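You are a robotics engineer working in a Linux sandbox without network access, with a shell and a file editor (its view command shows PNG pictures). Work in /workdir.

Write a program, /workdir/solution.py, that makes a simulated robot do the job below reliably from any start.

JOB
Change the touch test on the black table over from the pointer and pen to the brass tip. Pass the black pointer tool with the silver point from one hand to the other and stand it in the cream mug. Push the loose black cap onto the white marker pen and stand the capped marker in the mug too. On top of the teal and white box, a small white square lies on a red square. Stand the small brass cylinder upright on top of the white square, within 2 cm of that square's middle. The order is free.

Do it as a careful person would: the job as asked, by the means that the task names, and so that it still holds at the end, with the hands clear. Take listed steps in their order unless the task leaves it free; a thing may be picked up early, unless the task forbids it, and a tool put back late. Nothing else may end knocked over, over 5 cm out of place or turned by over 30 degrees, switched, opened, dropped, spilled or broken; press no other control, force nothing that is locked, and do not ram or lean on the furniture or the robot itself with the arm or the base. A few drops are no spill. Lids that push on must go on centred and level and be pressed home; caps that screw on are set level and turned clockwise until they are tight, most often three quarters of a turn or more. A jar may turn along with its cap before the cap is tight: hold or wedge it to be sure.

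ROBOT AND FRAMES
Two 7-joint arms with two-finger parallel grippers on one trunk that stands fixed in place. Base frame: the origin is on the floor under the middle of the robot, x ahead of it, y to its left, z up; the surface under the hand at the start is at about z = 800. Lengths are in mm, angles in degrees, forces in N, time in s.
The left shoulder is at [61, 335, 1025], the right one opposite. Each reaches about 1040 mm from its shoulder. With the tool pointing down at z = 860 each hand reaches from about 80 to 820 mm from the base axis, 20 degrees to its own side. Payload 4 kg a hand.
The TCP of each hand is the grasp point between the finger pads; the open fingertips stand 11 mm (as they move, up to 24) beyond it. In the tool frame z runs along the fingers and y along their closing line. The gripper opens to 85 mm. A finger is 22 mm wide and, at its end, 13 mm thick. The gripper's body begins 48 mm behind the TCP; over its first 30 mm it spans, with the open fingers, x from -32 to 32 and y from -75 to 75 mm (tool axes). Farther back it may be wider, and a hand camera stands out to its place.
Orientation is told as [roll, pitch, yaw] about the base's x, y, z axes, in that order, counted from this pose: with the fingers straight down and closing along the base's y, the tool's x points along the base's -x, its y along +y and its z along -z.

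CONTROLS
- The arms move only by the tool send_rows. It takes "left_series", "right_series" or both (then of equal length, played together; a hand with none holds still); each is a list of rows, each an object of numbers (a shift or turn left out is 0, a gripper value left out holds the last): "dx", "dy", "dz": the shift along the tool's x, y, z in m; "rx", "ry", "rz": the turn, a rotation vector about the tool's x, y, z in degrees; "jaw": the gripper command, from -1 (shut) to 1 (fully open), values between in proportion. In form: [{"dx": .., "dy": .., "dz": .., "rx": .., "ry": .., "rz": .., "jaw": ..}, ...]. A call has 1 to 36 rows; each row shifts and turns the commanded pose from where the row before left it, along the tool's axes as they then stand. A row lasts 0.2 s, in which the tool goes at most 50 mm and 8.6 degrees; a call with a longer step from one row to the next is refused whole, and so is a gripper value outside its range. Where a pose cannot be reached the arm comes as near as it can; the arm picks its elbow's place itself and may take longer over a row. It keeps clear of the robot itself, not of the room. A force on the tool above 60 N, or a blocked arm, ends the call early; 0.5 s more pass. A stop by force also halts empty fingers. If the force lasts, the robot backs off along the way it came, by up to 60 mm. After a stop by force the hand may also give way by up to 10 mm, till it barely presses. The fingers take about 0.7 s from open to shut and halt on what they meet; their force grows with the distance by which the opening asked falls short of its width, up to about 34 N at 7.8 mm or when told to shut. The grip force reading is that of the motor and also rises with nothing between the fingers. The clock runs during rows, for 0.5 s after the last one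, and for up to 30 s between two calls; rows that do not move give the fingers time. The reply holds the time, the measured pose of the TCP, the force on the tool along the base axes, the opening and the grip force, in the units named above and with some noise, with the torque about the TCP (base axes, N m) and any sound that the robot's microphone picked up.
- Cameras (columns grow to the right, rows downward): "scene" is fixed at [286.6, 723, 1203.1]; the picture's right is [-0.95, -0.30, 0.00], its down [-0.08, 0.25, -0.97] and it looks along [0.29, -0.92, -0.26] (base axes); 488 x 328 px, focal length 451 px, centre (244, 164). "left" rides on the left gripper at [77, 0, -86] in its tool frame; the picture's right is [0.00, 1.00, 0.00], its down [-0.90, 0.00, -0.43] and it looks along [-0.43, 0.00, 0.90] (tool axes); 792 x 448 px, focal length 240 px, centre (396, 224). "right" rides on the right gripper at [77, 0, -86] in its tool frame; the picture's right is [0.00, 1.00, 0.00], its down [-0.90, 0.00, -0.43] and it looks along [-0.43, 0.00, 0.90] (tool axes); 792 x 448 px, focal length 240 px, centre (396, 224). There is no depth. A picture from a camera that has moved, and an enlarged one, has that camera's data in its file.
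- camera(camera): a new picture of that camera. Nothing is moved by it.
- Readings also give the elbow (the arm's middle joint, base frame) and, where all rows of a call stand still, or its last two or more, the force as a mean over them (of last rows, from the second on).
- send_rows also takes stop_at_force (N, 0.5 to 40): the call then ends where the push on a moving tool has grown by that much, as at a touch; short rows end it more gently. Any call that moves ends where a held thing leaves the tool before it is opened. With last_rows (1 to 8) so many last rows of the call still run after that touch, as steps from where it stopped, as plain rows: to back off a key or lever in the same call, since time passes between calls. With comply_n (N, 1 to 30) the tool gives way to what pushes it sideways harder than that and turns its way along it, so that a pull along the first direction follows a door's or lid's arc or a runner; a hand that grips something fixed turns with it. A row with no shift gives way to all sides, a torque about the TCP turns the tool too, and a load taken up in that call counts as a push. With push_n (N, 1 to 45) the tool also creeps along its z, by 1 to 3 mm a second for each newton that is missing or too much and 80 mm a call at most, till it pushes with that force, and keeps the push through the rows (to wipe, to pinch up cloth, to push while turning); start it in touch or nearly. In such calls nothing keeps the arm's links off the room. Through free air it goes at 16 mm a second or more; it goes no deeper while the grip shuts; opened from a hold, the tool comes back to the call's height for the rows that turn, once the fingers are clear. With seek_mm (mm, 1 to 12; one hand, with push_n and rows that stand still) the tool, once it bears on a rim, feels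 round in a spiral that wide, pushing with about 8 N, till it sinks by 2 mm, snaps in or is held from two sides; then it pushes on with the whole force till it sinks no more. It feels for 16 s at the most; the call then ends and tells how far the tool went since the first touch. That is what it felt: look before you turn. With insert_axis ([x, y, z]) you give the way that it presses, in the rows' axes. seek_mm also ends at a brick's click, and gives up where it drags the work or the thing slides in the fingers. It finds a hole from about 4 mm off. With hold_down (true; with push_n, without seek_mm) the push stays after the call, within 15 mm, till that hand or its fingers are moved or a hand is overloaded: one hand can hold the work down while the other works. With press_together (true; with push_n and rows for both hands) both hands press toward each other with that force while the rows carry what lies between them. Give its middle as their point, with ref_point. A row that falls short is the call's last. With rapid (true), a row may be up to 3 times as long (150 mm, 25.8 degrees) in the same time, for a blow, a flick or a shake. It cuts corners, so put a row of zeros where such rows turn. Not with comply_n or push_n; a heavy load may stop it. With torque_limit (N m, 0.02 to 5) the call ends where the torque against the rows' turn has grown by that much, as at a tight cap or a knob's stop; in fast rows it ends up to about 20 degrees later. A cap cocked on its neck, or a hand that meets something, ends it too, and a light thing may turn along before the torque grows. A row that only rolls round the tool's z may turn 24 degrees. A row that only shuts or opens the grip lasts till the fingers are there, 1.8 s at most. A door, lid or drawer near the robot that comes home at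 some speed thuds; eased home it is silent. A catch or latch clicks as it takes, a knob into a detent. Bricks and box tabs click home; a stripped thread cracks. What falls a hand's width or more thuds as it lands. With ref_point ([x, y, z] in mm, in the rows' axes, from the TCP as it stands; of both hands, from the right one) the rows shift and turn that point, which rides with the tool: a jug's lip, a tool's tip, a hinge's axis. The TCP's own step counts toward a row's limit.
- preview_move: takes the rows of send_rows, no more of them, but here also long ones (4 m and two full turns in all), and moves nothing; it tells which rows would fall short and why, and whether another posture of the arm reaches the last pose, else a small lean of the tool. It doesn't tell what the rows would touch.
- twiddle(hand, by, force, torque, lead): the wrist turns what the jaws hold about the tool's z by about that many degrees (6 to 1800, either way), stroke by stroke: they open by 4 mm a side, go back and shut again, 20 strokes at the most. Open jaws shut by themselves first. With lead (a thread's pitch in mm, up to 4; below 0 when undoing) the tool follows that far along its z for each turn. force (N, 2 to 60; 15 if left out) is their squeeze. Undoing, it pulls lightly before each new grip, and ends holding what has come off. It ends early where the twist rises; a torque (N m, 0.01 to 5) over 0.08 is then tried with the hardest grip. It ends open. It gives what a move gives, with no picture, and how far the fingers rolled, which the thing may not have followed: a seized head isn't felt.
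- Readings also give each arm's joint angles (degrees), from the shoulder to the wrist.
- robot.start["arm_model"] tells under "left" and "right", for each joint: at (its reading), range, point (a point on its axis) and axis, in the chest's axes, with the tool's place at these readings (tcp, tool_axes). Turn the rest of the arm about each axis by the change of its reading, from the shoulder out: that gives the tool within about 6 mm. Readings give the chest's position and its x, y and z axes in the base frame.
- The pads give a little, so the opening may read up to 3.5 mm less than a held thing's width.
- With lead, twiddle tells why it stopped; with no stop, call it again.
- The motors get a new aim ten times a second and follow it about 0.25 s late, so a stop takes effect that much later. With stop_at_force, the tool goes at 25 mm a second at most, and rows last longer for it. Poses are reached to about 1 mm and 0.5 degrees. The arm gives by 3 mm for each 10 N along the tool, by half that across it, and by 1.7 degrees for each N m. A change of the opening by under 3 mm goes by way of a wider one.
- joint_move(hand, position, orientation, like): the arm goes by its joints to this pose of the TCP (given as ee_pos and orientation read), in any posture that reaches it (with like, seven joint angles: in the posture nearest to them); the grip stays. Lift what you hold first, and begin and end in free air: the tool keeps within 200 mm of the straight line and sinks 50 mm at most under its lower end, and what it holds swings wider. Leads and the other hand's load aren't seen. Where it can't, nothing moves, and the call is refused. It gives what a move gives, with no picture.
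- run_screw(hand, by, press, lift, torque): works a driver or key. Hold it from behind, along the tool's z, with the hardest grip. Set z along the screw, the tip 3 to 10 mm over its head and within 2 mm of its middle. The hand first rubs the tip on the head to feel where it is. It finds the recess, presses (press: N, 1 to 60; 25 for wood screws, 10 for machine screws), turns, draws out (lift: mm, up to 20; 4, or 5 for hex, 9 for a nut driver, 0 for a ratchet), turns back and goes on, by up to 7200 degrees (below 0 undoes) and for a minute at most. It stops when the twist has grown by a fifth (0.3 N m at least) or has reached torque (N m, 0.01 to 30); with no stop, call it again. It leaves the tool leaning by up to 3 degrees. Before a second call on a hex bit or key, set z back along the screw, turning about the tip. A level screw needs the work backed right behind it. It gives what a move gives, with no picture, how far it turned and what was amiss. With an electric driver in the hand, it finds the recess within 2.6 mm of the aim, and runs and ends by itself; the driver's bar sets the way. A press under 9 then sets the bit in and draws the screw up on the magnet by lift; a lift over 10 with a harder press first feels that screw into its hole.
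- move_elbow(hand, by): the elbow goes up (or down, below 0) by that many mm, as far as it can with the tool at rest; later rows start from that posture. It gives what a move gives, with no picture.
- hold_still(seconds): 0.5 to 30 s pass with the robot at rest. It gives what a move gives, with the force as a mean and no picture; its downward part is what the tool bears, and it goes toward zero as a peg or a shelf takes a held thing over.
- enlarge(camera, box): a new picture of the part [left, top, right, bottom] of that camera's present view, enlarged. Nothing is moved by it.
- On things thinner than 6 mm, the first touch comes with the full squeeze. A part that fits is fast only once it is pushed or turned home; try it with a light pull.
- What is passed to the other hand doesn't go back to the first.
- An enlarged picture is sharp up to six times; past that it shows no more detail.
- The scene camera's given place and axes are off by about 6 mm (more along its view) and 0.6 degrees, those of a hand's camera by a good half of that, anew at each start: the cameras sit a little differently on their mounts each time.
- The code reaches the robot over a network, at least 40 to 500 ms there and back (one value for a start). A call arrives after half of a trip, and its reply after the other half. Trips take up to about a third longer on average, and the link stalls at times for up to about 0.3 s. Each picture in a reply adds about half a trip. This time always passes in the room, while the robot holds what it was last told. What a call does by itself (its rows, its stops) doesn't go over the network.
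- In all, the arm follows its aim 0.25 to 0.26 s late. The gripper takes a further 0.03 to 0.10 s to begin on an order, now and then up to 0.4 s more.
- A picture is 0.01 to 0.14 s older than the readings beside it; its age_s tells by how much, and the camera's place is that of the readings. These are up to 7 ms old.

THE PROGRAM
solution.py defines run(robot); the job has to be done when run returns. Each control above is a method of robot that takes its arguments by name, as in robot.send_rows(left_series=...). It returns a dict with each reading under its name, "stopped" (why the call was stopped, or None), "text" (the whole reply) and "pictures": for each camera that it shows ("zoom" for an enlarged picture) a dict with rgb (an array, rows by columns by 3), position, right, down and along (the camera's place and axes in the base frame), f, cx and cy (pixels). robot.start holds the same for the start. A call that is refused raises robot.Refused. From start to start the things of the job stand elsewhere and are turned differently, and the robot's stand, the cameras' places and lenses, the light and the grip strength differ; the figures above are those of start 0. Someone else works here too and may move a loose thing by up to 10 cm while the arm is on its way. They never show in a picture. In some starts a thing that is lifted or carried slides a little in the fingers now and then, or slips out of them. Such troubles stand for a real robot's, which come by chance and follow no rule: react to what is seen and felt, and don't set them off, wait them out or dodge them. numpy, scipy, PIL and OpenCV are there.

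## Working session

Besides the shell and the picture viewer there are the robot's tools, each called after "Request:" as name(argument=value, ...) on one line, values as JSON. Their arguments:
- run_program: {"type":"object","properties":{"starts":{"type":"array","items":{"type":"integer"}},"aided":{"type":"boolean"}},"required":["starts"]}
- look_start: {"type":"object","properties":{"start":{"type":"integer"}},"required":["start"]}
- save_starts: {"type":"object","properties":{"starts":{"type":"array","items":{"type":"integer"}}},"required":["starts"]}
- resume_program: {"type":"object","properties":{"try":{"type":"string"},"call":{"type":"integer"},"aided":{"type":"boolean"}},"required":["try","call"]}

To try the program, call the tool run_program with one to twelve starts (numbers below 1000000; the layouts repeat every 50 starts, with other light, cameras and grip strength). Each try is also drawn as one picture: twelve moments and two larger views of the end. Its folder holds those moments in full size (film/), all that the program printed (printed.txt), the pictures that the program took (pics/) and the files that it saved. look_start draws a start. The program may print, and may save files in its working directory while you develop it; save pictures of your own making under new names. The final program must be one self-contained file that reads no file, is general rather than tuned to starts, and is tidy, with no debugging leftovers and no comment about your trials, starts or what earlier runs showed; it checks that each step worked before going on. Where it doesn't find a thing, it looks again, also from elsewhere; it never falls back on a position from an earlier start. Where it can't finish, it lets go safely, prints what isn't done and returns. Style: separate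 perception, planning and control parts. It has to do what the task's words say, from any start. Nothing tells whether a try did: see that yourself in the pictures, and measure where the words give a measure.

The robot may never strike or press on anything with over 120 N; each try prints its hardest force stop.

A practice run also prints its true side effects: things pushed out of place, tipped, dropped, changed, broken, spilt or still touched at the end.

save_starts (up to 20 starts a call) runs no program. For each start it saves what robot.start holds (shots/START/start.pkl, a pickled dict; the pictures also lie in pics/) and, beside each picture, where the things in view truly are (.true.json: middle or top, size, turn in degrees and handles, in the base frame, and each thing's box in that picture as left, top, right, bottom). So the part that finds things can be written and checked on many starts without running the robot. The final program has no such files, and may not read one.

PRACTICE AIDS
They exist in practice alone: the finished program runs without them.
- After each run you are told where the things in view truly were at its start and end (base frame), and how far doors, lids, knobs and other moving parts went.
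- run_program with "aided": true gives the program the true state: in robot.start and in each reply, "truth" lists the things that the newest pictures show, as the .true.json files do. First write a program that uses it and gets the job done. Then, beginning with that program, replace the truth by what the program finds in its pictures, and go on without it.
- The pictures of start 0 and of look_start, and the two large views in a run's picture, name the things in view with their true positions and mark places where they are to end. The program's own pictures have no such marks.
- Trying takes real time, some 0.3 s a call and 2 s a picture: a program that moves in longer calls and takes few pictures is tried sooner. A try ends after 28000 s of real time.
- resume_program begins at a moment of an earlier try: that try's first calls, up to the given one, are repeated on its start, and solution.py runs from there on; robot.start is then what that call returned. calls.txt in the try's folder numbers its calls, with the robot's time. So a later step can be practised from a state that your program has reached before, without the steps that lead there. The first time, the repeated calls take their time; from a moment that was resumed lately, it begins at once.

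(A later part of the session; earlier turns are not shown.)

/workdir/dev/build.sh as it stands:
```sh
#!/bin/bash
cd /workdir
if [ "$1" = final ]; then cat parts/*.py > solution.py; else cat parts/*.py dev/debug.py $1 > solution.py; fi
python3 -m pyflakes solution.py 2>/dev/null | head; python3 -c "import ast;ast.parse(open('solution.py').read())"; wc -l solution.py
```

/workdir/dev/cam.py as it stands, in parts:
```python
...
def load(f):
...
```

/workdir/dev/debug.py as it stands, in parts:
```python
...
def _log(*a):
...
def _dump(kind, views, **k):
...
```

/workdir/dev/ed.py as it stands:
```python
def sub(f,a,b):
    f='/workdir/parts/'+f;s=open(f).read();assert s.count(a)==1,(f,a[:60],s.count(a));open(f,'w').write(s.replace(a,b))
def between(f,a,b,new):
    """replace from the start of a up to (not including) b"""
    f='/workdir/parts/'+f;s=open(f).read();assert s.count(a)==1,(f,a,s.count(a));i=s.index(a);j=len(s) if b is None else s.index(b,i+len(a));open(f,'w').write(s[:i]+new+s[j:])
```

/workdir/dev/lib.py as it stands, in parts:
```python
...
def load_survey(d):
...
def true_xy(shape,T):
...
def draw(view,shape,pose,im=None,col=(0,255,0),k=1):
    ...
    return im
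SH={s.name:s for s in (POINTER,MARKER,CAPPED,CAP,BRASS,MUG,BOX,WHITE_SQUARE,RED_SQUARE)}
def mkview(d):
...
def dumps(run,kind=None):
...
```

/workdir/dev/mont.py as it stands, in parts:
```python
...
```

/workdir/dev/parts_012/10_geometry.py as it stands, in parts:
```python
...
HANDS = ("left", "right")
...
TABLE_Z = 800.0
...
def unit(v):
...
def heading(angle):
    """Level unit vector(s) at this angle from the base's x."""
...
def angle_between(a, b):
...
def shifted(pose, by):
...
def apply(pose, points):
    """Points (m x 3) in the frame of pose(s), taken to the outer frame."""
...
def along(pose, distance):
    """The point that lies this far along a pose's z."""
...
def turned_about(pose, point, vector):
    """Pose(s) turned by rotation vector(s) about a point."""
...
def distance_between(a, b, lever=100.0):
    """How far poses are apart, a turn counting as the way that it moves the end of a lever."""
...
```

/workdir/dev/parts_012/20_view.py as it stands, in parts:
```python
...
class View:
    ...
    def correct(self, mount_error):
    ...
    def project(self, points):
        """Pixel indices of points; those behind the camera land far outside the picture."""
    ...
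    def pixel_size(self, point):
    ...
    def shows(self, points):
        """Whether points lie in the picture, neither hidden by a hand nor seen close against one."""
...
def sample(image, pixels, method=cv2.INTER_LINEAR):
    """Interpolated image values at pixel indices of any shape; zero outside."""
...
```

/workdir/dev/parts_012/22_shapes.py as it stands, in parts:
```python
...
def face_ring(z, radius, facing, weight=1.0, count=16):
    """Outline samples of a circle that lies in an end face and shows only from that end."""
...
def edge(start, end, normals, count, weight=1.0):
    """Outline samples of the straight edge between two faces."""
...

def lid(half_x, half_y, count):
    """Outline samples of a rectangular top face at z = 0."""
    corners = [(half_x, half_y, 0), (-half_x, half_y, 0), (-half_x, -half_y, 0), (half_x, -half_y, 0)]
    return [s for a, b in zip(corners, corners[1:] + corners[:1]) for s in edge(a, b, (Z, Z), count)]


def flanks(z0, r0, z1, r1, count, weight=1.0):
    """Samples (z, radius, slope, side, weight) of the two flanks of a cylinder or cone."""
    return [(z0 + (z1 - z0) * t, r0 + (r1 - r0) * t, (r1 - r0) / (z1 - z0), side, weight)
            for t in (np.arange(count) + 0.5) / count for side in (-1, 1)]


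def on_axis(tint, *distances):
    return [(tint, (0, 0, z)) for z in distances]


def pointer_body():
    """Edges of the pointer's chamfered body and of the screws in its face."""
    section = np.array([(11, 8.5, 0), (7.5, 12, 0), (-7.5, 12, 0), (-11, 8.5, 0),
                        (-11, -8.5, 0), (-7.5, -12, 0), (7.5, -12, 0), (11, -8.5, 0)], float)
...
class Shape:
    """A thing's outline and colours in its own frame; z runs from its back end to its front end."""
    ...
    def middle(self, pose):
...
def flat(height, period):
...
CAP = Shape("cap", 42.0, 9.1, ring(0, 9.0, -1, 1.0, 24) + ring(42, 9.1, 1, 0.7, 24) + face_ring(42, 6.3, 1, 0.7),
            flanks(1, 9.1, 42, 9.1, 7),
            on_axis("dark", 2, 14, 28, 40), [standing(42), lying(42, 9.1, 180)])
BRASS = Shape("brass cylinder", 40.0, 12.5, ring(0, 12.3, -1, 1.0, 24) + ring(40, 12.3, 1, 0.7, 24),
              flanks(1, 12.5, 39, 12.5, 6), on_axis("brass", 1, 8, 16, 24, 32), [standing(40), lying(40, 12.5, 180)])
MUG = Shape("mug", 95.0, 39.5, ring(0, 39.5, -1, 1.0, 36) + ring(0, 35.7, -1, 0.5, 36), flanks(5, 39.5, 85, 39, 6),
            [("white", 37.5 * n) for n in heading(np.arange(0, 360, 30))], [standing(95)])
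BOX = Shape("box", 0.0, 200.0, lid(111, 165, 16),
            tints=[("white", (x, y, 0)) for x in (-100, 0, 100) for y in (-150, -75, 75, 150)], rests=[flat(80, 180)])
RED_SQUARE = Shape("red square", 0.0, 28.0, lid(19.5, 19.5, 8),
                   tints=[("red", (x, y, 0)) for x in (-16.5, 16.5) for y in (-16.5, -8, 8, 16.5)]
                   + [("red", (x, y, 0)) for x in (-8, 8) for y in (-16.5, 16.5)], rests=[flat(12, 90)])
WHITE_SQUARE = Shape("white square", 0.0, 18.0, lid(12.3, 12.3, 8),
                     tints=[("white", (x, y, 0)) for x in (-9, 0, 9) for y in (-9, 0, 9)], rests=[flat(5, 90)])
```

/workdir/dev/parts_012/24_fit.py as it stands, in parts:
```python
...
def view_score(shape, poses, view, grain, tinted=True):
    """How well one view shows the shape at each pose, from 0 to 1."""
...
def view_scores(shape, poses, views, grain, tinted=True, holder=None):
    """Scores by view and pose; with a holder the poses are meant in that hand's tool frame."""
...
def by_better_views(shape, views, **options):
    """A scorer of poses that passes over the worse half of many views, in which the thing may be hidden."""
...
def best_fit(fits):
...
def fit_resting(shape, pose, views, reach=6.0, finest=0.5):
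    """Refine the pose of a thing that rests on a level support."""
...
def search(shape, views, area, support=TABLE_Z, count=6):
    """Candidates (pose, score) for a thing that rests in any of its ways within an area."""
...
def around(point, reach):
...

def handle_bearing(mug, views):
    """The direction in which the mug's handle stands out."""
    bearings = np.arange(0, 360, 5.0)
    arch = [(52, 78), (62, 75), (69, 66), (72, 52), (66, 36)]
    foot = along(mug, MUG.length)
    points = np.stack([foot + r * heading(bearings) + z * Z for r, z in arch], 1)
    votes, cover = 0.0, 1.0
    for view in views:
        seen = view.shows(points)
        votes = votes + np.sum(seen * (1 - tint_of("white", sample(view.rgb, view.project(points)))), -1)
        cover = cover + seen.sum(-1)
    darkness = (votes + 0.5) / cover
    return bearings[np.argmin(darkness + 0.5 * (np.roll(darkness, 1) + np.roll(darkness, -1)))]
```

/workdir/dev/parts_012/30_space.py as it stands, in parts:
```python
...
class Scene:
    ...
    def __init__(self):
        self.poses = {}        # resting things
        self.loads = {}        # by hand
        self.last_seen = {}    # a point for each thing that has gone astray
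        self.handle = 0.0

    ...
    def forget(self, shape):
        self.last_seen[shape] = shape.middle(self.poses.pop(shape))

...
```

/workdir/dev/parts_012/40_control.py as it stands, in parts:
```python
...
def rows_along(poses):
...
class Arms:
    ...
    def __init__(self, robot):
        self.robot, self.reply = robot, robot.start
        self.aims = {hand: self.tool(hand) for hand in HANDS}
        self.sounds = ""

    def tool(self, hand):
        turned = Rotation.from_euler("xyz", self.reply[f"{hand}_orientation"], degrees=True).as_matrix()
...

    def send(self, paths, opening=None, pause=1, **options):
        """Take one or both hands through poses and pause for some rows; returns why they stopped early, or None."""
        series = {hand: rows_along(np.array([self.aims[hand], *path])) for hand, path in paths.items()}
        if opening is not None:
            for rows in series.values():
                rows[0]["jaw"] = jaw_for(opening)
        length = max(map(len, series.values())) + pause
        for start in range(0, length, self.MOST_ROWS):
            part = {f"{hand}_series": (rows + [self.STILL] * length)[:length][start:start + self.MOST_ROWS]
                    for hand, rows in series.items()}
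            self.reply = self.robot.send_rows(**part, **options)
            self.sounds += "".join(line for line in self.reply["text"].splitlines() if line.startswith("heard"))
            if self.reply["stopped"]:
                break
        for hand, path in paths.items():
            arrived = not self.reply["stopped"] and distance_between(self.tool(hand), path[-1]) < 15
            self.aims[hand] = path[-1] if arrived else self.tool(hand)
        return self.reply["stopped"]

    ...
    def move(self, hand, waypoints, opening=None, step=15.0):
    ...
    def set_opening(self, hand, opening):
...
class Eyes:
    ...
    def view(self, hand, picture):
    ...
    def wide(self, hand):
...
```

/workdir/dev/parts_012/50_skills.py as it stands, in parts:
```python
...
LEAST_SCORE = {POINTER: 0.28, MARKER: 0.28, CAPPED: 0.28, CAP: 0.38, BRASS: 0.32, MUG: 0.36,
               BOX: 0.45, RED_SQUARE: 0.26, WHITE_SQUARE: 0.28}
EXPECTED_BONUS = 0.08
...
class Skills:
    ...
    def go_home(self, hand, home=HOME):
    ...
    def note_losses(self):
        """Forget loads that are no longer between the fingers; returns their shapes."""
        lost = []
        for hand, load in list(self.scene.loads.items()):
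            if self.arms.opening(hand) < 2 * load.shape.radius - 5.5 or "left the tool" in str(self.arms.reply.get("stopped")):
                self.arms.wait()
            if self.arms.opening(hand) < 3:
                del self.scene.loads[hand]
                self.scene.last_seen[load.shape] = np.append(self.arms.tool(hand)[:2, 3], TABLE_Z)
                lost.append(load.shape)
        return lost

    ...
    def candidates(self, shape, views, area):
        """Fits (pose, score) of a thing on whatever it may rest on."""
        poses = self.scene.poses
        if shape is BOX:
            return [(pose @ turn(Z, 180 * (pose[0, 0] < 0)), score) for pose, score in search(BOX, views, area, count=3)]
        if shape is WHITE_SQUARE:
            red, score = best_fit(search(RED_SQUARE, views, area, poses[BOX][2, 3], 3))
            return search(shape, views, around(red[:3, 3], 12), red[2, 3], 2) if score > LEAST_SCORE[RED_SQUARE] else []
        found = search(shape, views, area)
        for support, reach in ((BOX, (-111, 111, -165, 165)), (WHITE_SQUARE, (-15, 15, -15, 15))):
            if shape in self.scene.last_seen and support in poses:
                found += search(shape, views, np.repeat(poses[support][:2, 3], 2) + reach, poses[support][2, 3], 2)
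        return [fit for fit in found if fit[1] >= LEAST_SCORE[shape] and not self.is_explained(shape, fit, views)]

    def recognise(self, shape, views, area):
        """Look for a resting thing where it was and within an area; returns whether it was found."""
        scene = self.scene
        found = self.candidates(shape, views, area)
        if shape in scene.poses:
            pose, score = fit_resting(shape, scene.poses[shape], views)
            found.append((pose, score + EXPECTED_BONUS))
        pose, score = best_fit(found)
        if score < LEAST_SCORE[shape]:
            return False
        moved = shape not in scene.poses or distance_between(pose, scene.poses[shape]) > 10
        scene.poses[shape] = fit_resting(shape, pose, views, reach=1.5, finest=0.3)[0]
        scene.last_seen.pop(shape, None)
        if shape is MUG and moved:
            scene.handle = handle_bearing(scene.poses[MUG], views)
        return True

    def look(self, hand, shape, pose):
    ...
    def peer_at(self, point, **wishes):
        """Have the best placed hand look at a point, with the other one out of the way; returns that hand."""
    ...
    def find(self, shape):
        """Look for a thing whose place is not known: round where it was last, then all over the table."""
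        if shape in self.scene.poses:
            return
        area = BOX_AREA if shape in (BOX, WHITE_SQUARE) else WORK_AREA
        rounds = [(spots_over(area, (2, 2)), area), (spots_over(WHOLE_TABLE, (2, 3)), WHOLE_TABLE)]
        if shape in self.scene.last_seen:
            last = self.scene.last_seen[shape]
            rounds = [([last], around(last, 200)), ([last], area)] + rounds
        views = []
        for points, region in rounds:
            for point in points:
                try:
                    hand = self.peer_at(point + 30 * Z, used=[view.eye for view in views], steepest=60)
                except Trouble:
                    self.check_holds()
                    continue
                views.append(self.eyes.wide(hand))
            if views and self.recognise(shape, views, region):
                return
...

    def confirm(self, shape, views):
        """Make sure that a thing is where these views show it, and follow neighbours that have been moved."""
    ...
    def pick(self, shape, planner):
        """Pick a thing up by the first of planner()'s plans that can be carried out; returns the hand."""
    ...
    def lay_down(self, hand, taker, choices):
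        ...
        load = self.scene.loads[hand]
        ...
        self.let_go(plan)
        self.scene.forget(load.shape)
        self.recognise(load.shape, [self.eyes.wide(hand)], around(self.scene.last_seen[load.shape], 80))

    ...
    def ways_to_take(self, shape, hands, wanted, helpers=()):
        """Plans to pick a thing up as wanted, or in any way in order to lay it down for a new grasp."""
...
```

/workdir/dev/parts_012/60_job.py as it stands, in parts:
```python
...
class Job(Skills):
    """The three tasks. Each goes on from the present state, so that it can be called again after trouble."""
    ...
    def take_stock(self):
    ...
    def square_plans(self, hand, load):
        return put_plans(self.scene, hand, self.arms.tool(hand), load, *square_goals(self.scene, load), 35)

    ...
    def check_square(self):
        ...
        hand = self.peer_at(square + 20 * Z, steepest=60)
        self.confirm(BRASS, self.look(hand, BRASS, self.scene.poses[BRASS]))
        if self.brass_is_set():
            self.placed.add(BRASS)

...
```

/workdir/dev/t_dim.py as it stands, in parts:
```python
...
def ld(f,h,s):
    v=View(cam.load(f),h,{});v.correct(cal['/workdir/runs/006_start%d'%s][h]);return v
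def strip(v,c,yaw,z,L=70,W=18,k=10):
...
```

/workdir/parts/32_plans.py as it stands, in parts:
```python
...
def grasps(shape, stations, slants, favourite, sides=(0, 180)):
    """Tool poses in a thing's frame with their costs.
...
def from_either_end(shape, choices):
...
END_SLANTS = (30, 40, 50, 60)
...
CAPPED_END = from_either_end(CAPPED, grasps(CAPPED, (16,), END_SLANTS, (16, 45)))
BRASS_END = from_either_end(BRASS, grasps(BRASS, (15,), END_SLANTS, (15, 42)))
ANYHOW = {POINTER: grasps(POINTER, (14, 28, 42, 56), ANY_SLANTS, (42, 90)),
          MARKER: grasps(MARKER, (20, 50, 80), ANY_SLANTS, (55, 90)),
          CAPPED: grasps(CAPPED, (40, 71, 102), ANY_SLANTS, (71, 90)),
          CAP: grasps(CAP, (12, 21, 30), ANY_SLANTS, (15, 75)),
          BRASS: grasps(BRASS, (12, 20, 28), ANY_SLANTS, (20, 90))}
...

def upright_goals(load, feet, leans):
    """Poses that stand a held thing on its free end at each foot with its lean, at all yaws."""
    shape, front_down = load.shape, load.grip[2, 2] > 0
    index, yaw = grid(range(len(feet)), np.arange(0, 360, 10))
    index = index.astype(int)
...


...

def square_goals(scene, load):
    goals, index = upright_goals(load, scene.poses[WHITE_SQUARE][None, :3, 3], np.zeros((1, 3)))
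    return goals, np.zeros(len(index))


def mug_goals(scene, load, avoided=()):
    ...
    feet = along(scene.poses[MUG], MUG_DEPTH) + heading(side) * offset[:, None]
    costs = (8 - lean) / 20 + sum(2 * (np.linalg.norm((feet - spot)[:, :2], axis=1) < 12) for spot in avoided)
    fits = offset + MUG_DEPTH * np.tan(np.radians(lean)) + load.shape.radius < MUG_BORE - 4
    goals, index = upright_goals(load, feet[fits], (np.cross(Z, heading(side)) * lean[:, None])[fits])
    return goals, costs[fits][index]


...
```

```bash
cd /workdir/dev && cat > t_x.py <<'E'
from lib import *
ims=[]
for run in ['010_start13','010_start16','011_start10','011_start9','012_start1','012_start12','012_start24','012_start8']:
    for d in dumps(run,'held'):
        if d['shape'] is not CAP: continue
        g=d['fit'];V=d['views'];h=d['holder']
        sc=by_better_views(CAP,V,tinted=False,holder=h)
        a=sc(np.array([g,g@CAP.reversal]),0.5)
        ring_=Shape('r',42,9,face_ring(42,6.3,1,1.0,24))
        b=view_scores(ring_,np.array([g,g@CAP.reversal]),V,0.5,False,h)
        print(run,d['n'],a,b.T.ravel())
        for v in V:
            if v.hand!=h and len(ims)<8:
                ims.append(v.rgb[:,:,::-1])
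        break
cv2.imwrite('m1.png',np.vstack([np.hstack([cv2.resize(i,(480,272)) for i in ims[k:k+4]]) for k in (0,4)]))
E
python3 t_x.py
```

```text
010_start13 101 [0.33 0.3 ] [0.   0.39 0.06 0.  ]
011_start10 133 [0.51 0.35] [0.   0.39 0.04 0.  ]
011_start9 91 [0.4  0.38] [0.   0.42 0.15 0.  ]
012_start1 98 [0.41 0.35] [0.   0.46 0.05 0.  ]
012_start12 144 [0.45 0.29] [ 0.    0.44 -0.08  0.  ]
012_start24 97 [0.42 0.36] [0.   0.48 0.04 0.  ]
012_start8 99 [0.31 0.28] [0.   0.37 0.15 0.  ]Traceback (most recent call last):
  File "/workdir/dev/t_x.py", line 16, in <module>
    cv2.imwrite('m1.png',np.vstack([np.hstack([cv2.resize(i,(480,272)) for i in ims[k:k+4]]) for k in (0,4)]))
                         ~~~~~~~~~^^^^^^^^^^^^^^^^^^^^^^^^^^^^^^^^^^^^^^^^^^^^^^^^^^^^^^^^^^^^^^^^^^^^^^^^^^^
    return _nx.concatenate(arrs, 0, dtype=dtype, casting=casting)
           ~~~~~~~~~~~~~~~^^^^^^^^^^^^^^^^^^^^^^^^^^^^^^^^^^^^^^^
ValueError: all the input array dimensions except for the concatenation axis must match exactly, but along dimension 1, the array at index 0 has size 1920 and the array at index 1 has size 1440
```

View /workdir/dev/m1.png

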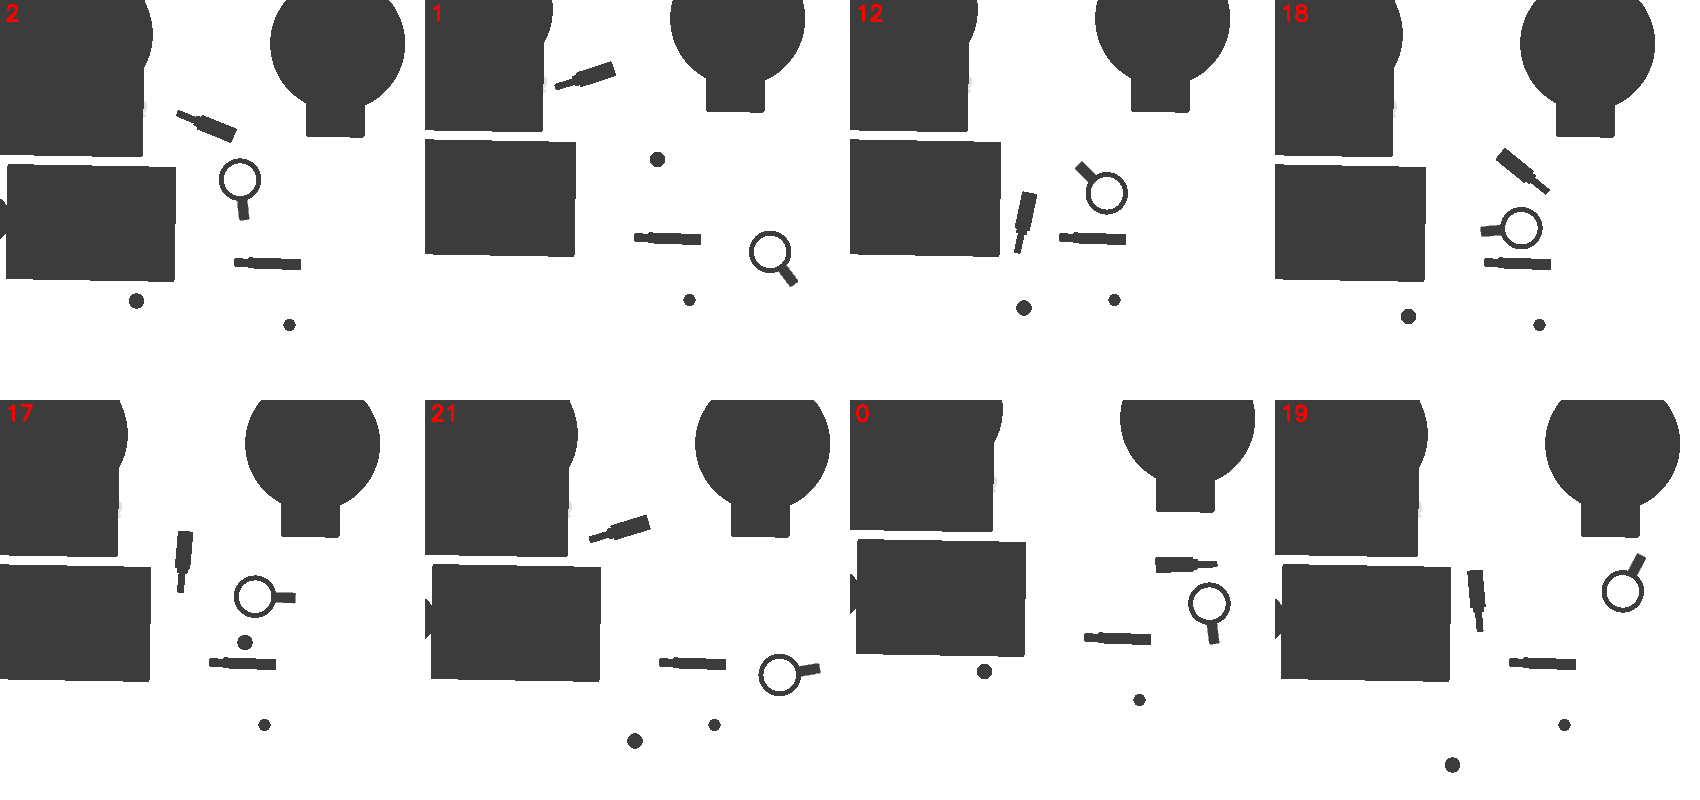

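```bash
cd /workdir/dev && sed -i 's/^cv2.imwrite/ims=(ims*2)[:8]\ncv2.imwrite/' t_x.py && python3 t_x.py >/dev/null
```

```text
(no output)
```

View /workdir/dev/m1.png

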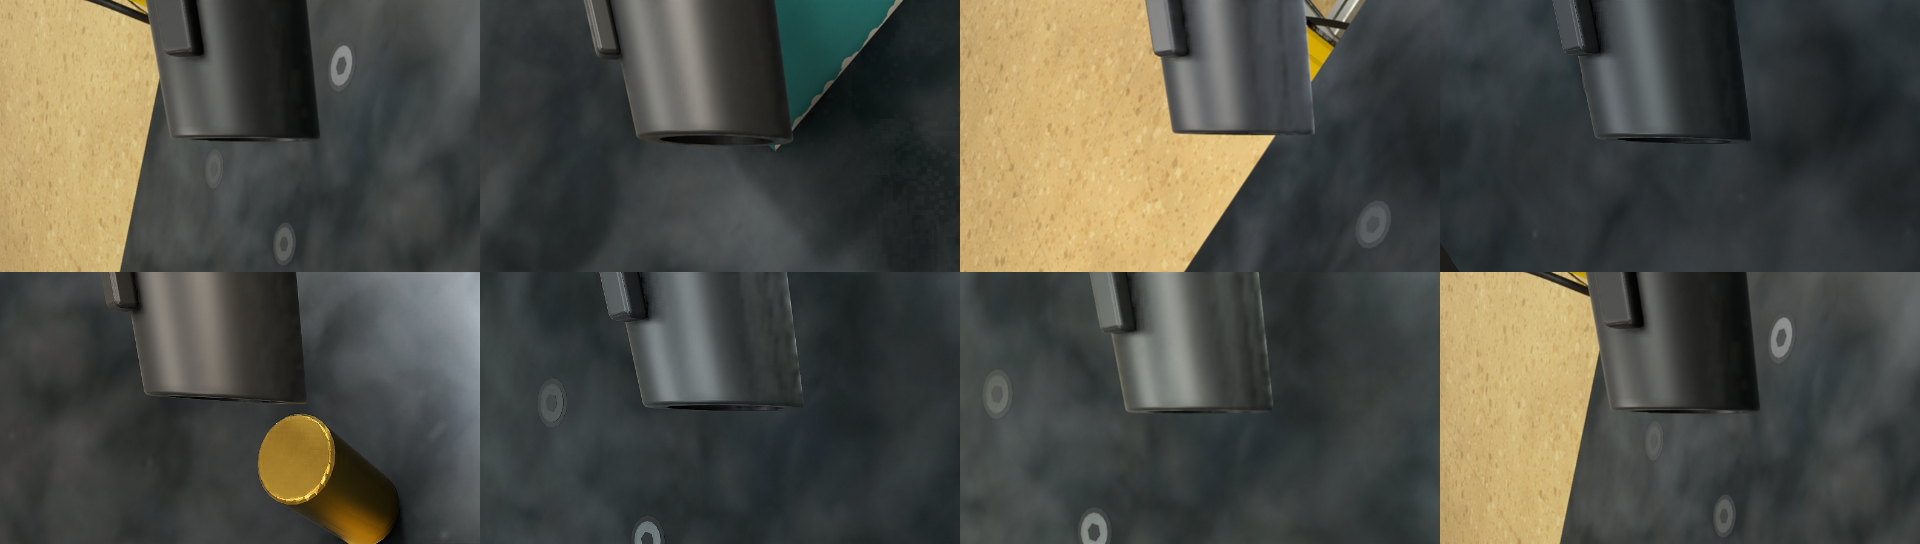

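```bash
cd /workdir/dev && cat > e1.py <<'E'
from ed import *
# square as one stack
between('22_shapes.py','def lid(','def flanks','''def lid(half_x, half_y, count, z=0.0):
    """Outline samples of a rectangular top face."""
    corners = [(half_x, half_y, z), (-half_x, half_y, z), (-half_x, -half_y, z), (half_x, -half_y, z)]
    return [s for a, b in zip(corners, corners[1:] + corners[:1]) for s in edge(a, b, (Z, Z), count)]


''')
between('22_shapes.py','RED_SQUARE = Shape',None,'''WHITE_SQUARE = Shape("white square", 0.0, 28.0, lid(12.3, 12.3, 8) + lid(19.5, 19.5, 8, -5.0),  # with the red one under it
                     tints=[("red", (x, y, -5)) for x in (-16.5, -8, 8, 16.5) for y in (-16.5, -8, 8, 16.5)
                            if max(abs(x), abs(y)) > 8], rests=[flat(17, 90)])

''')
sub('50_skills.py','BOX: 0.45, RED_SQUARE: 0.26, WHITE_SQUARE: 0.28}','BOX: 0.45, WHITE_SQUARE: 0.26}')
between('50_skills.py','            red, score = best_fit(','        found = search(shape, views, area)\n','''            return search(shape, views, area, poses[BOX][2, 3], 3)
''')
# last seen as a pose
sub('30_space.py','self.last_seen = {}    # a point for each thing that has gone astray','self.last_seen = {}    # the last pose of each thing that has gone astray')
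sub('30_space.py','self.last_seen[shape] = shape.middle(self.poses.pop(shape))','self.last_seen[shape] = self.poses.pop(shape)')
sub('50_skills.py','''                self.scene.last_seen[load.shape] = np.append(self.arms.tool(hand)[:2, 3], TABLE_Z)
''','''                pose = self.arms.just_passed(hand) @ load.grip
                self.scene.last_seen[load.shape] = shifted(pose, (TABLE_Z - load.shape.middle(pose)[2]) * Z)
''')
sub('50_skills.py','            last = self.scene.last_seen[shape]\n','            last = shape.middle(self.scene.last_seen[shape])\n')
sub('50_skills.py','''        self.scene.forget(load.shape)
        self.recognise(load.shape, [self.eyes.wide(hand)], around(self.scene.last_seen[load.shape], 80))''','''        middle = load.shape.middle(self.scene.poses[load.shape])
        self.scene.forget(load.shape)
        self.recognise(load.shape, [self.eyes.wide(hand)], around(middle, 80))''')
between('50_skills.py','        found = self.candidates(shape, views, area)\n','        if shape is MUG and moved','''        found, before = self.candidates(shape, views, area), scene.poses.get(shape, scene.last_seen.get(shape))
        if shape in scene.poses:
            pose, score = fit_resting(shape, before, views)
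            found.append((pose if score > LEAST_SCORE[shape] else before, score + EXPECTED_BONUS))
        pose, score = best_fit(found)
        if score < LEAST_SCORE[shape]:
            return False
        moved = shape not in scene.poses or distance_between(pose, before) > 10
        if pose is not before:
            pose = fit_resting(shape, pose, views, reach=1.5, finest=0.3)[0]
        scene.poses[shape] = way_round(shape, pose, before) if shape in (BRASS, CAP) else pose
        scene.last_seen.pop(shape, None)
''')
sub('24_fit.py','def handle_bearing(mug, views):','''def way_round(shape, pose, before):
    """The likelier pose of a thing whose ends look alike: it keeps its direction or topples away from its foot."""
    if before is None:
        return pose
    ahead = along(before, 200) - shape.middle(pose)
    return pose if pose[:3, 2] @ ahead > 0 else pose @ shape.reversal


def shows_mouth(cap, view):
    """Whether the cap's front end is a dark hollow within a lighter rim."""
    def brightness(*radii):
        spots = np.vstack([radius * heading(np.arange(0, 360, 15)) for radius in radii]) + CAP.length * Z
        return np.median(sample(view.rgb, view.project(apply(cap, spots))).mean(-1))

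    return brightness(1.5, 3.0, 4.5) / (brightness(7.3, 7.9) + 1e-3)


def handle_bearing(mug, views):''')
sub('40_control.py','''        self.sounds = ""

''','''        self.paths = {hand: aim[None] for hand, aim in self.aims.items()}
        self.sounds = ""

''')
sub('40_control.py','''        series = {hand: rows_along(np.array([self.aims[hand], *path])) for hand, path in paths.items()}
''','''        self.paths.update({hand: np.array([self.aims[hand], *path]) for hand, path in paths.items()})
        series = {hand: rows_along(self.paths[hand]) for hand in paths}
''')
sub('40_control.py','''    def send(self, paths''','''    def just_passed(self, hand):
        """The pose on its latest path that a hand had a moment before it stopped."""
        path = self.paths[hand]
        return path[max(np.argmin(distance_between(path, self.tool(hand))) - 2, 0)]

    def send(self, paths''')
# brass keeps its top up
sub('32_plans.py','BRASS_END = from_either_end(BRASS, grasps(BRASS, (15,), END_SLANTS, (15, 42)))','BRASS_TOP = grasps(BRASS, (15,), END_SLANTS, (15, 42))')
sub('60_job.py','BRASS_END','BRASS_TOP')
sub('32_plans.py','''def upright_goals(load, feet, leans):
    """Poses that stand a held thing on its free end at each foot with its lean, at all yaws."""
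    shape, front_down = load.shape, load.grip[2, 2] > 0
''','''def upright_goals(shape, front_down, feet, leans):
    """Poses that stand a thing on one end at each foot with its lean, at all yaws."""
''')
sub('32_plans.py','''def square_goals(scene, load):
    goals, index = upright_goals(load, scene''','''def square_goals(scene):
    goals, index = upright_goals(BRASS, True, scene''')
sub('32_plans.py','''upright_goals(load, feet[fits], (np.cross(Z, heading(side)) * lean[:, None])[fits])''','''upright_goals(load.shape, load.grip[2, 2] > 0, feet[fits], leans[fits])''')
sub('32_plans.py','''    costs = (8 - lean) / 20 +''','''    leans = np.cross(Z, heading(side)) * lean[:, None]
    costs = (8 - lean) / 20 +''')
sub('60_job.py','square_goals(self.scene, load)','square_goals(self.scene)')
sub('60_job.py','''        self.confirm(BRASS, self.look(hand, BRASS, self.scene.poses[BRASS]))
''','''        views = self.look(hand, BRASS, self.scene.poses[BRASS])
        self.confirm(BRASS, views)
        self.confirm(WHITE_SQUARE, views)
''')
E
python3 e1.py; sed -i 's/,RED_SQUARE)}/)}/' lib.py; cat > t_x.py <<'E'
from lib import *
cal=pickle.load(open('/workdir/dev/cal.pkl','rb'))
for d in sorted(glob.glob('/workdir/runs/006_*')):
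    V,T=load_survey(d)
    for v in V:v.correct(cal[d][v.hand])
    if d.endswith('start0'):print([v.tag for v in V])
    xy,yaw=true_xy(WHITE_SQUARE,T);out=d[-7:]
    for VV in [V[:8]]+[[v] for v in V[:8] if v.shows(np.array([(*xy,897.)]))[0]]:
        f=sorted(search(WHITE_SQUARE,VV,around(xy+20,150),880,3),key=lambda c:-c[1])
        err=[np.linalg.norm(p[:2,3]-xy) for p,s in f]
        out+=f' | {err[0]:.1f} {f[0][1]:.2f}/{max([s for (p,s),e in zip(f,err) if e>25]+[0]):.2f}'
    print(out)
E
python3 t_x.py
```

```text
['start', 'start', 'mid', 'mid', 'near', 'nearz', 'near', 'nearz', 'far', 'farz', 'far', 'farz']
_start0 | 2.0 0.40/0.11 | 1.0 0.36/0.00 | 3.6 0.24/0.15 | 2.0 0.45/0.00
_start1 | 3.2 0.48/0.07 | 2.8 0.23/0.20 | 2.2 0.41/0.17
start11 | 1.0 0.37/0.13 | 1.0 0.29/0.00 | 1.0 0.44/0.13
start13 | 2.0 0.37/0.14 | 2.0 0.33/0.00 | 2.0 0.42/0.17
start15 | 1.0 0.43/0.17 | 1.4 0.44/0.05 | 201.7 0.20/0.20 | 1.0 0.45/0.00 | 17.5 0.30/0.17
start17 | 2.2 0.38/0.07 | 2.2 0.36/0.00 | 2.8 0.40/0.11 | 7.2 0.12/0.12
start19 | 1.0 0.41/0.00 | 1.0 0.39/0.00 | 12.2 0.20/0.16 | 1.0 0.44/0.00
start23 | 2.2 0.47/0.00 | 1.4 0.52/0.11 | 2.2 0.44/0.11
start29 | 2.0 0.50/0.09 | 2.0 0.56/0.00 | 201.5 0.18/0.18 | 1.0 0.45/0.00
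_start3 | 2.2 0.32/0.15 | 1.4 0.23/0.10 | 2.2 0.42/0.00 | 15.8 0.25/0.00
_start5 | 1.0 0.27/0.15 | 2.2 0.23/0.06 | 2.0 0.22/0.15 | 1.0 0.33/0.12
_start7 | 1.0 0.40/0.00 | 1.0 0.39/0.00 | 1.0 0.42/0.00 | 17.9 0.33/0.15
```

```bash
cd /workdir/dev && cat > t_x.py <<'E'
from lib import *
cal=pickle.load(open('/workdir/dev/cal.pkl','rb'));ims=[]
for d in ['/workdir/runs/006_start%d'%k for k in (5,3,29)]:
    V,T=load_survey(d)
    for v in V:v.correct(cal[d][v.hand])
    xy,yaw=true_xy(WHITE_SQUARE,T)
    p,s=best_fit(search(WHITE_SQUARE,V[:8],around(xy+20,150),880,3))
    row=[]
    for v in [v for v in V if v.shows(np.array([(*xy,897.)]))[0]][:4]:
        k=int(round(v.pixel_size(p[:3,3])/0.25));k=max(k,1)
        im=draw(v,WHITE_SQUARE,p,k=k);c=(v.project(p[:3,3])*k).astype(int)
        im=cv2.copyMakeBorder(im,160,160,160,160,0)[c[1]:c[1]+320,c[0]:c[0]+320]
        cv2.putText(im,f'{v.tag} {view_score(WHITE_SQUARE,p[None],v,.5)[0]:.2f} {view_score(WHITE_SQUARE,p[None],v,.5,False)[0]:.2f}',(5,20),0,.6,(255,0,0),2)
        row.append(im)
    ims.append(np.hstack(row+[row[0]*0]*(4-len(row))))
cv2.imwrite('m1.png',np.vstack(ims))
E
python3 t_x.py
```

```text
(no output)
```

View /workdir/dev/m1.png

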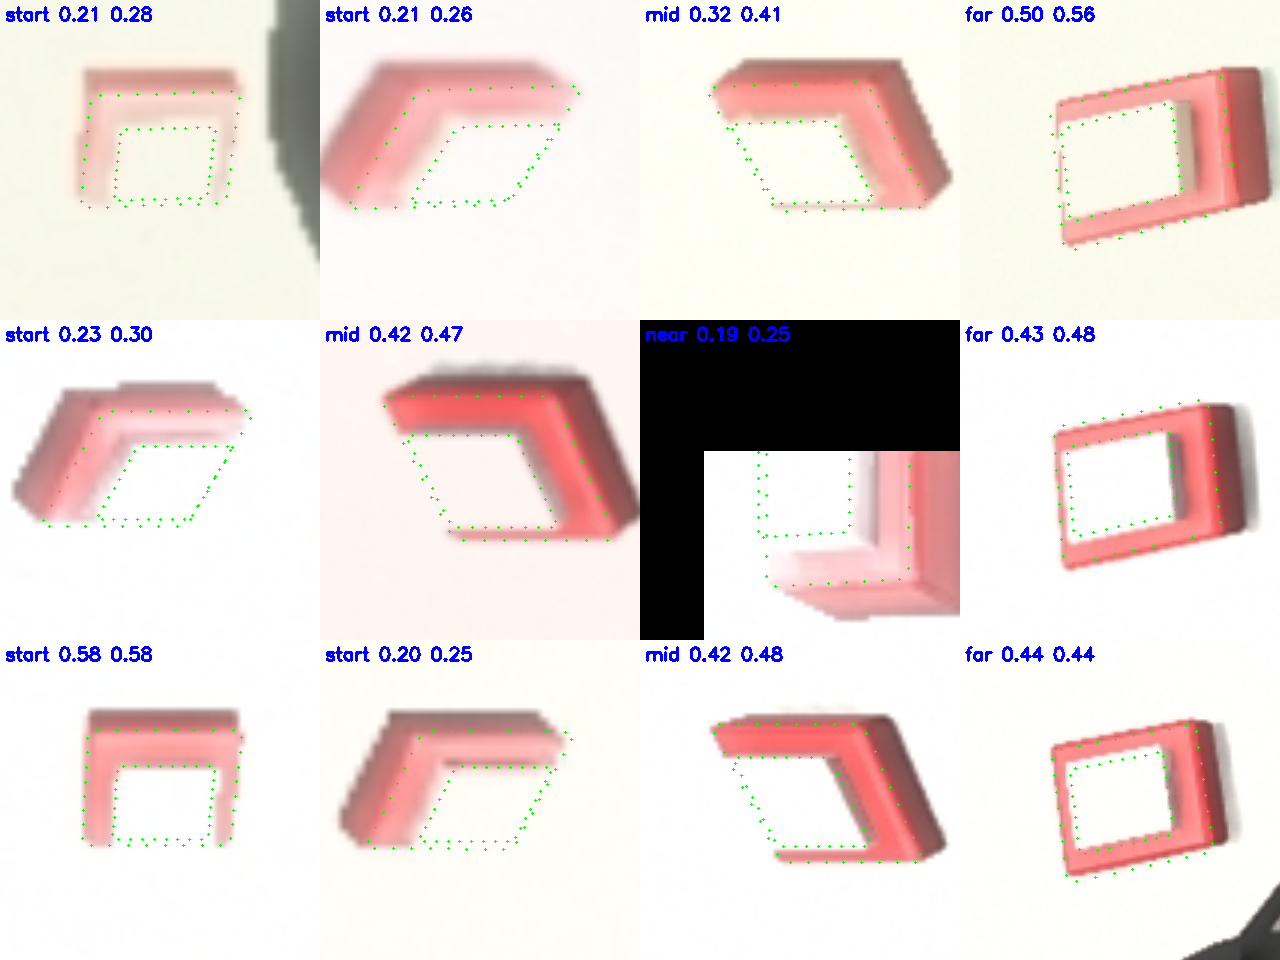

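```bash
cd /workdir/dev && cat > e1.py <<'E'
from ed import *
between('22_shapes.py','def lid(','def flanks','''def lid(half_x, half_y, count):
    """Outline samples of a rectangular top face at z = 0."""
    corners = [(half_x, half_y, 0), (-half_x, half_y, 0), (-half_x, -half_y, 0), (half_x, -half_y, 0)]
    return [s for a, b in zip(corners, corners[1:] + corners[:1]) for s in edge(a, b, (Z, Z), count)]


def slab(half, top, bottom, weight):
    """Outline samples of a square slab, whose far edges show only from well above."""
    samples = []
    for out in heading(np.arange(0, 360, 90)):
        across = np.cross(Z, out)
        start, end = half * (out - across), half * (out + across)
        samples += edge(start + top * Z, end + top * Z, (out + Z, out + Z), 6, weight)
        samples += edge(start + bottom * Z, end + bottom * Z, (out, out), 6, weight)
        samples += edge(end + top * Z, end + bottom * Z, (out, across), 2, weight * (top - bottom) / half)
    return samples


''')
between('22_shapes.py','WHITE_SQUARE = Shape',None,'''WHITE_SQUARE = Shape("white square", 0.0, 28.0, slab(12.4, 0, -5, 0.6) + slab(19.8, -5, -17, 1.0),  # on the red one
                     tints=[("red", (x, y, -5)) for x in (-16.5, -8, 8, 16.5) for y in (-16.5, -8, 8, 16.5)
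                            if max(abs(x), abs(y)) > 8], rests=[flat(17, 90)])

''')
E
python3 e1.py; cat > t_sq.py <<'E'
from lib import *
cal=pickle.load(open('/workdir/dev/cal.pkl','rb'))
for d in sorted(glob.glob('/workdir/runs/006_*')):
    V,T=load_survey(d)
    for v in V:v.correct(cal[d][v.hand])
    V=[v for v in V if v.tag[-1]!='z']
    xy,yaw=true_xy(WHITE_SQUARE,T);out=d[-7:]
    for VV in [V]+[[v] for v in V if v.shows(np.array([(*xy,897.)]))[0]]:
        f=sorted(search(WHITE_SQUARE,VV,around(xy+20,150),880,3),key=lambda c:-c[1])
        err=[np.linalg.norm(p[:2,3]-xy) for p,s in f]
        out+=f' | {err[0]:.1f} {f[0][1]:.2f}/{max([s for (p,s),e in zip(f,err) if e>25]+[0]):.2f}'
    print(out)
E
python3 t_sq.py
```

```text
_start0 | 1.0 0.54/0.00 | 1.0 0.46/0.00 | 3.6 0.30/0.21 | 1.0 0.52/0.00 | 1.0 0.58/0.00 | 3.2 0.45/0.09
_start1 | 1.0 0.55/0.09 | 1.4 0.33/0.28 | 2.2 0.47/0.09 | 1.0 0.59/0.00 | 1.0 0.51/0.00
start11 | 1.0 0.53/0.00 | 1.4 0.38/0.00 | 1.4 0.51/0.21 | 1.0 0.59/0.05 | 3.2 0.42/0.11
start13 | 1.0 0.52/0.00 | 1.0 0.41/0.00 | 1.0 0.49/0.00 | 1.0 0.56/0.00 | 0.0 0.48/0.00
start15 | 1.0 0.54/0.00 | 0.0 0.42/0.03 | 202.4 0.33/0.33 | 0.0 0.53/0.00 | 17.5 0.27/0.07 | 1.0 0.64/0.14 | 1.4 0.52/0.00
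start17 | 1.4 0.47/0.08 | 2.0 0.45/0.00 | 2.2 0.46/0.00 | 20.6 0.21/0.04 | 1.4 0.59/0.00 | 2.2 0.41/0.00
start19 | 1.0 0.51/0.00 | 1.0 0.47/0.00 | 10.0 0.22/0.00 | 0.0 0.50/0.00 | 1.0 0.61/0.16 | 0.0 0.44/0.00
start23 | 1.0 0.56/0.00 | 1.4 0.49/0.03 | 1.4 0.50/0.20 | 1.0 0.59/0.00 | 1.0 0.53/0.00
start29 | 0.0 0.57/0.10 | 1.0 0.56/0.06 | 202.6 0.30/0.30 | 0.0 0.53/0.00 | 1.0 0.64/0.18 | 1.0 0.52/0.00
_start3 | 2.0 0.49/0.00 | 2.0 0.33/0.00 | 2.8 0.51/0.00 | 16.6 0.26/0.07 | 3.0 0.58/0.00 | 17.0 0.36/0.03
_start5 | 0.0 0.47/0.15 | 0.0 0.32/0.04 | 1.4 0.36/0.20 | 0.0 0.40/0.00 | 1.0 0.55/0.00
_start7 | 1.0 0.50/0.08 | 2.0 0.40/0.00 | 2.2 0.50/0.00 | 17.9 0.25/0.05 | 1.0 0.64/0.18 | 1.4 0.38/0.18
```

```bash
cd /workdir/dev && cat > e1.py <<'E'
from ed import *
sub('50_skills.py','WHITE_SQUARE: 0.26}','WHITE_SQUARE: 0.34}')
E
python3 e1.py; cat > s_cap.py <<'E'

def _do(self):
    self.take_stock()
    rng = np.random.default_rng(int(self.scene.poses[MUG][0, 3]))
    for n in range(3):
      try:
        hand = self.pick(CAP, lambda: self.ways_to_take(CAP, HANDS, lambda _: ANYHOW[CAP]))
        t = self.arms.tool(hand)
        self.arms.move(hand, [turned_about(shifted(t, 20 * Z), t[:3, 3], 35 * unit(t[:3, 1] * (1, 1, 0)) * (1 if t[2,0] < 0.3 else -1))])
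        self.arms.set_opening(hand, 40); self.arms.set_opening(hand, 0); self.note_losses()
        self.find(CAP)
        eyes = []
        for k in range(2):
            pose = self.scene.poses[CAP]
            h = self.peer_at(CAP.middle(pose), facing=pose[:3, 2], used=eyes, steepest=60)
            views = self.look(h, CAP, pose); eyes.append(views[0].eye)
            self.confirm(CAP, views); pose = self.scene.poses[CAP]
            if (views[0].eye - CAP.middle(pose)) @ pose[:3, 2] < 0: pose = pose @ CAP.reversal
            _log('MOUTH', shows_mouth(pose, views[-1]), angle_between(views[0].eye - CAP.middle(pose), pose[:3, 2]))
            _dump('cap', views, shape='cap', fit=pose)
      except Trouble as e: _log('T', e)
    self.go_home('left'); self.go_home('right')
Job.do = _do
E
./build.sh dev/s_cap.py
```

```text
2150 solution.py
```

Request:
run_program(starts=[3,7], aided=true)

```text
start 3: the program ran to its end; ended at 195 s after 121 calls; force stops 0; side effects: none; picture: runs/013_start3/film.png
truly, at the start (base frame, mm): black pointer tool middle [868.0, -35.0, 811.0], turned 28.0 degrees; mug middle [643.0, -187.0, 847.0], turned 88.0 degrees; white marker pen middle [572.0, -86.0, 808.0], turned -2.0 degrees; brass test cylinder middle [505.0, -74.0, 820.0], turned 128.0 degrees; white square middle [640.0, 240.0, 894.0], turned 0.0 degrees; red test square middle [640.0, 240.0, 886.0], turned 0.0 degrees; black marker cap middle [449.0, -130.0, 821.0], turned 0.0 degrees; teal and white box middle [653.0, 267.0, 840.0], turned -1.0 degrees; lamp head middle [648.0, 335.0, 1375.0], turned to 0.0 degrees (shut -25.0, open 25.0); camera lead middle [828.0, 239.0, 1028.0]
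truly, at the end (base frame, mm): black pointer tool middle [868.0, -35.0, 811.0], turned 28.0 degrees; mug middle [643.0, -187.0, 847.0], turned 88.0 degrees; white marker pen middle [572.0, -86.0, 808.0], turned -2.0 degrees; brass test cylinder middle [505.0, -74.0, 820.0], turned 128.0 degrees; white square middle [640.0, 240.0, 894.0], turned 0.0 degrees; red test square middle [640.0, 240.0, 886.0], turned 0.0 degrees; teal and white box middle [653.0, 267.0, 840.0], turned -1.0 degrees; black marker cap middle [518.0, -127.0, 808.0], turned 73.0 degrees; lamp swivel foot middle [658.0, 478.0, 890.0], turned to 0.0 degrees (shut -60.0, open 60.0); lower lamp arm middle [598.0, 563.0, 1084.0], turned to 0.0 degrees (shut -20.0, open 20.0); camera lead middle [828.0, 239.0, 1028.0]
truly, parts that move: lamp head turns from -25 (shut) to 25 (open) degrees: 0 at the start, 0 to 0 on the way, 0 at the end; lamp swivel foot turns from -60 (shut) to 60 (open) degrees: 0 at the start, 0 to 0 on the way, 0 at the end; lower lamp arm turns from -20 (shut) to 20 (open) degrees: 0 at the start, 0 to 0 on the way, 0 at the end; upper lamp arm turns from -25 (shut) to 25 (open) degrees: 0 at the start, 0 to 0 on the way, 0 at the end
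placed 0 calls 121 cpu 37

start 7: the program ran to its end; ended at 295 s after 184 calls; force stops 0; side effects: none; picture: runs/013_start7/film.png
truly, at the start (base frame, mm): black pointer tool middle [741.0, -47.0, 811.0], turned 8.0 degrees; mug middle [661.0, -174.0, 847.0], turned -1.0 degrees; white marker pen middle [572.0, -136.0, 808.0], turned -2.0 degrees; brass test cylinder middle [449.0, 126.0, 820.0], turned -136.0 degrees; white square middle [640.0, 190.0, 894.0], turned 0.0 degrees; red test square middle [640.0, 190.0, 886.0], turned 0.0 degrees; lamp head middle [648.0, 285.0, 1375.0], turned to 0.0 degrees (shut -25.0, open 25.0); teal and white box middle [653.0, 217.0, 840.0], turned -1.0 degrees; black marker cap middle [449.0, -180.0, 821.0], turned 0.0 degrees; lower lamp arm middle [598.0, 513.0, 1084.0], turned to 0.0 degrees (shut -20.0, open 20.0); camera lead middle [828.0, 189.0, 1028.0]; lamp swivel foot middle [658.0, 428.0, 890.0], turned to 0.0 degrees (shut -60.0, open 60.0)
truly, at the end (base frame, mm): black pointer tool middle [741.0, -47.0, 811.0], turned 8.0 degrees; mug middle [761.0, -175.0, 847.0], turned -3.0 degrees; white marker pen middle [572.0, -136.0, 808.0], turned -2.0 degrees; brass test cylinder middle [449.0, 126.0, 820.0], turned -136.0 degrees; white square middle [640.0, 190.0, 894.0], turned 0.0 degrees; black marker cap middle [473.0, -262.0, 808.0], turned 14.0 degrees; red test square middle [640.0, 190.0, 886.0], turned 0.0 degrees; teal and white box middle [653.0, 217.0, 840.0], turned -1.0 degrees; lamp swivel foot middle [658.0, 428.0, 890.0], turned to 0.0 degrees (shut -60.0, open 60.0); lower lamp arm middle [598.0, 513.0, 1084.0], turned to 0.0 degrees (shut -20.0, open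 20.0); camera lead middle [828.0, 189.0, 1028.0]
truly, parts that move: lamp head turns from -25 (shut) to 25 (open) degrees: 0 at the start, 0 to 0 on the way, 0 at the end; lower lamp arm turns from -20 (shut) to 20 (open) degrees: 0 at the start, 0 to 0 on the way, 0 at the end; lamp swivel foot turns from -60 (shut) to 60 (open) degrees: 0 at the start, 0 to 0 on the way, 0 at the end; red power switch turns from 0 (shut) to 90 (open) degrees: 90 at the start, 90 to 90 on the way, 90 at the end; black direction switch turns from 0 (shut) to 90 (open) degrees: 90 at the start, 90 to 90 on the way, 90 at the end
placed 0 calls 184 cpu 60
```

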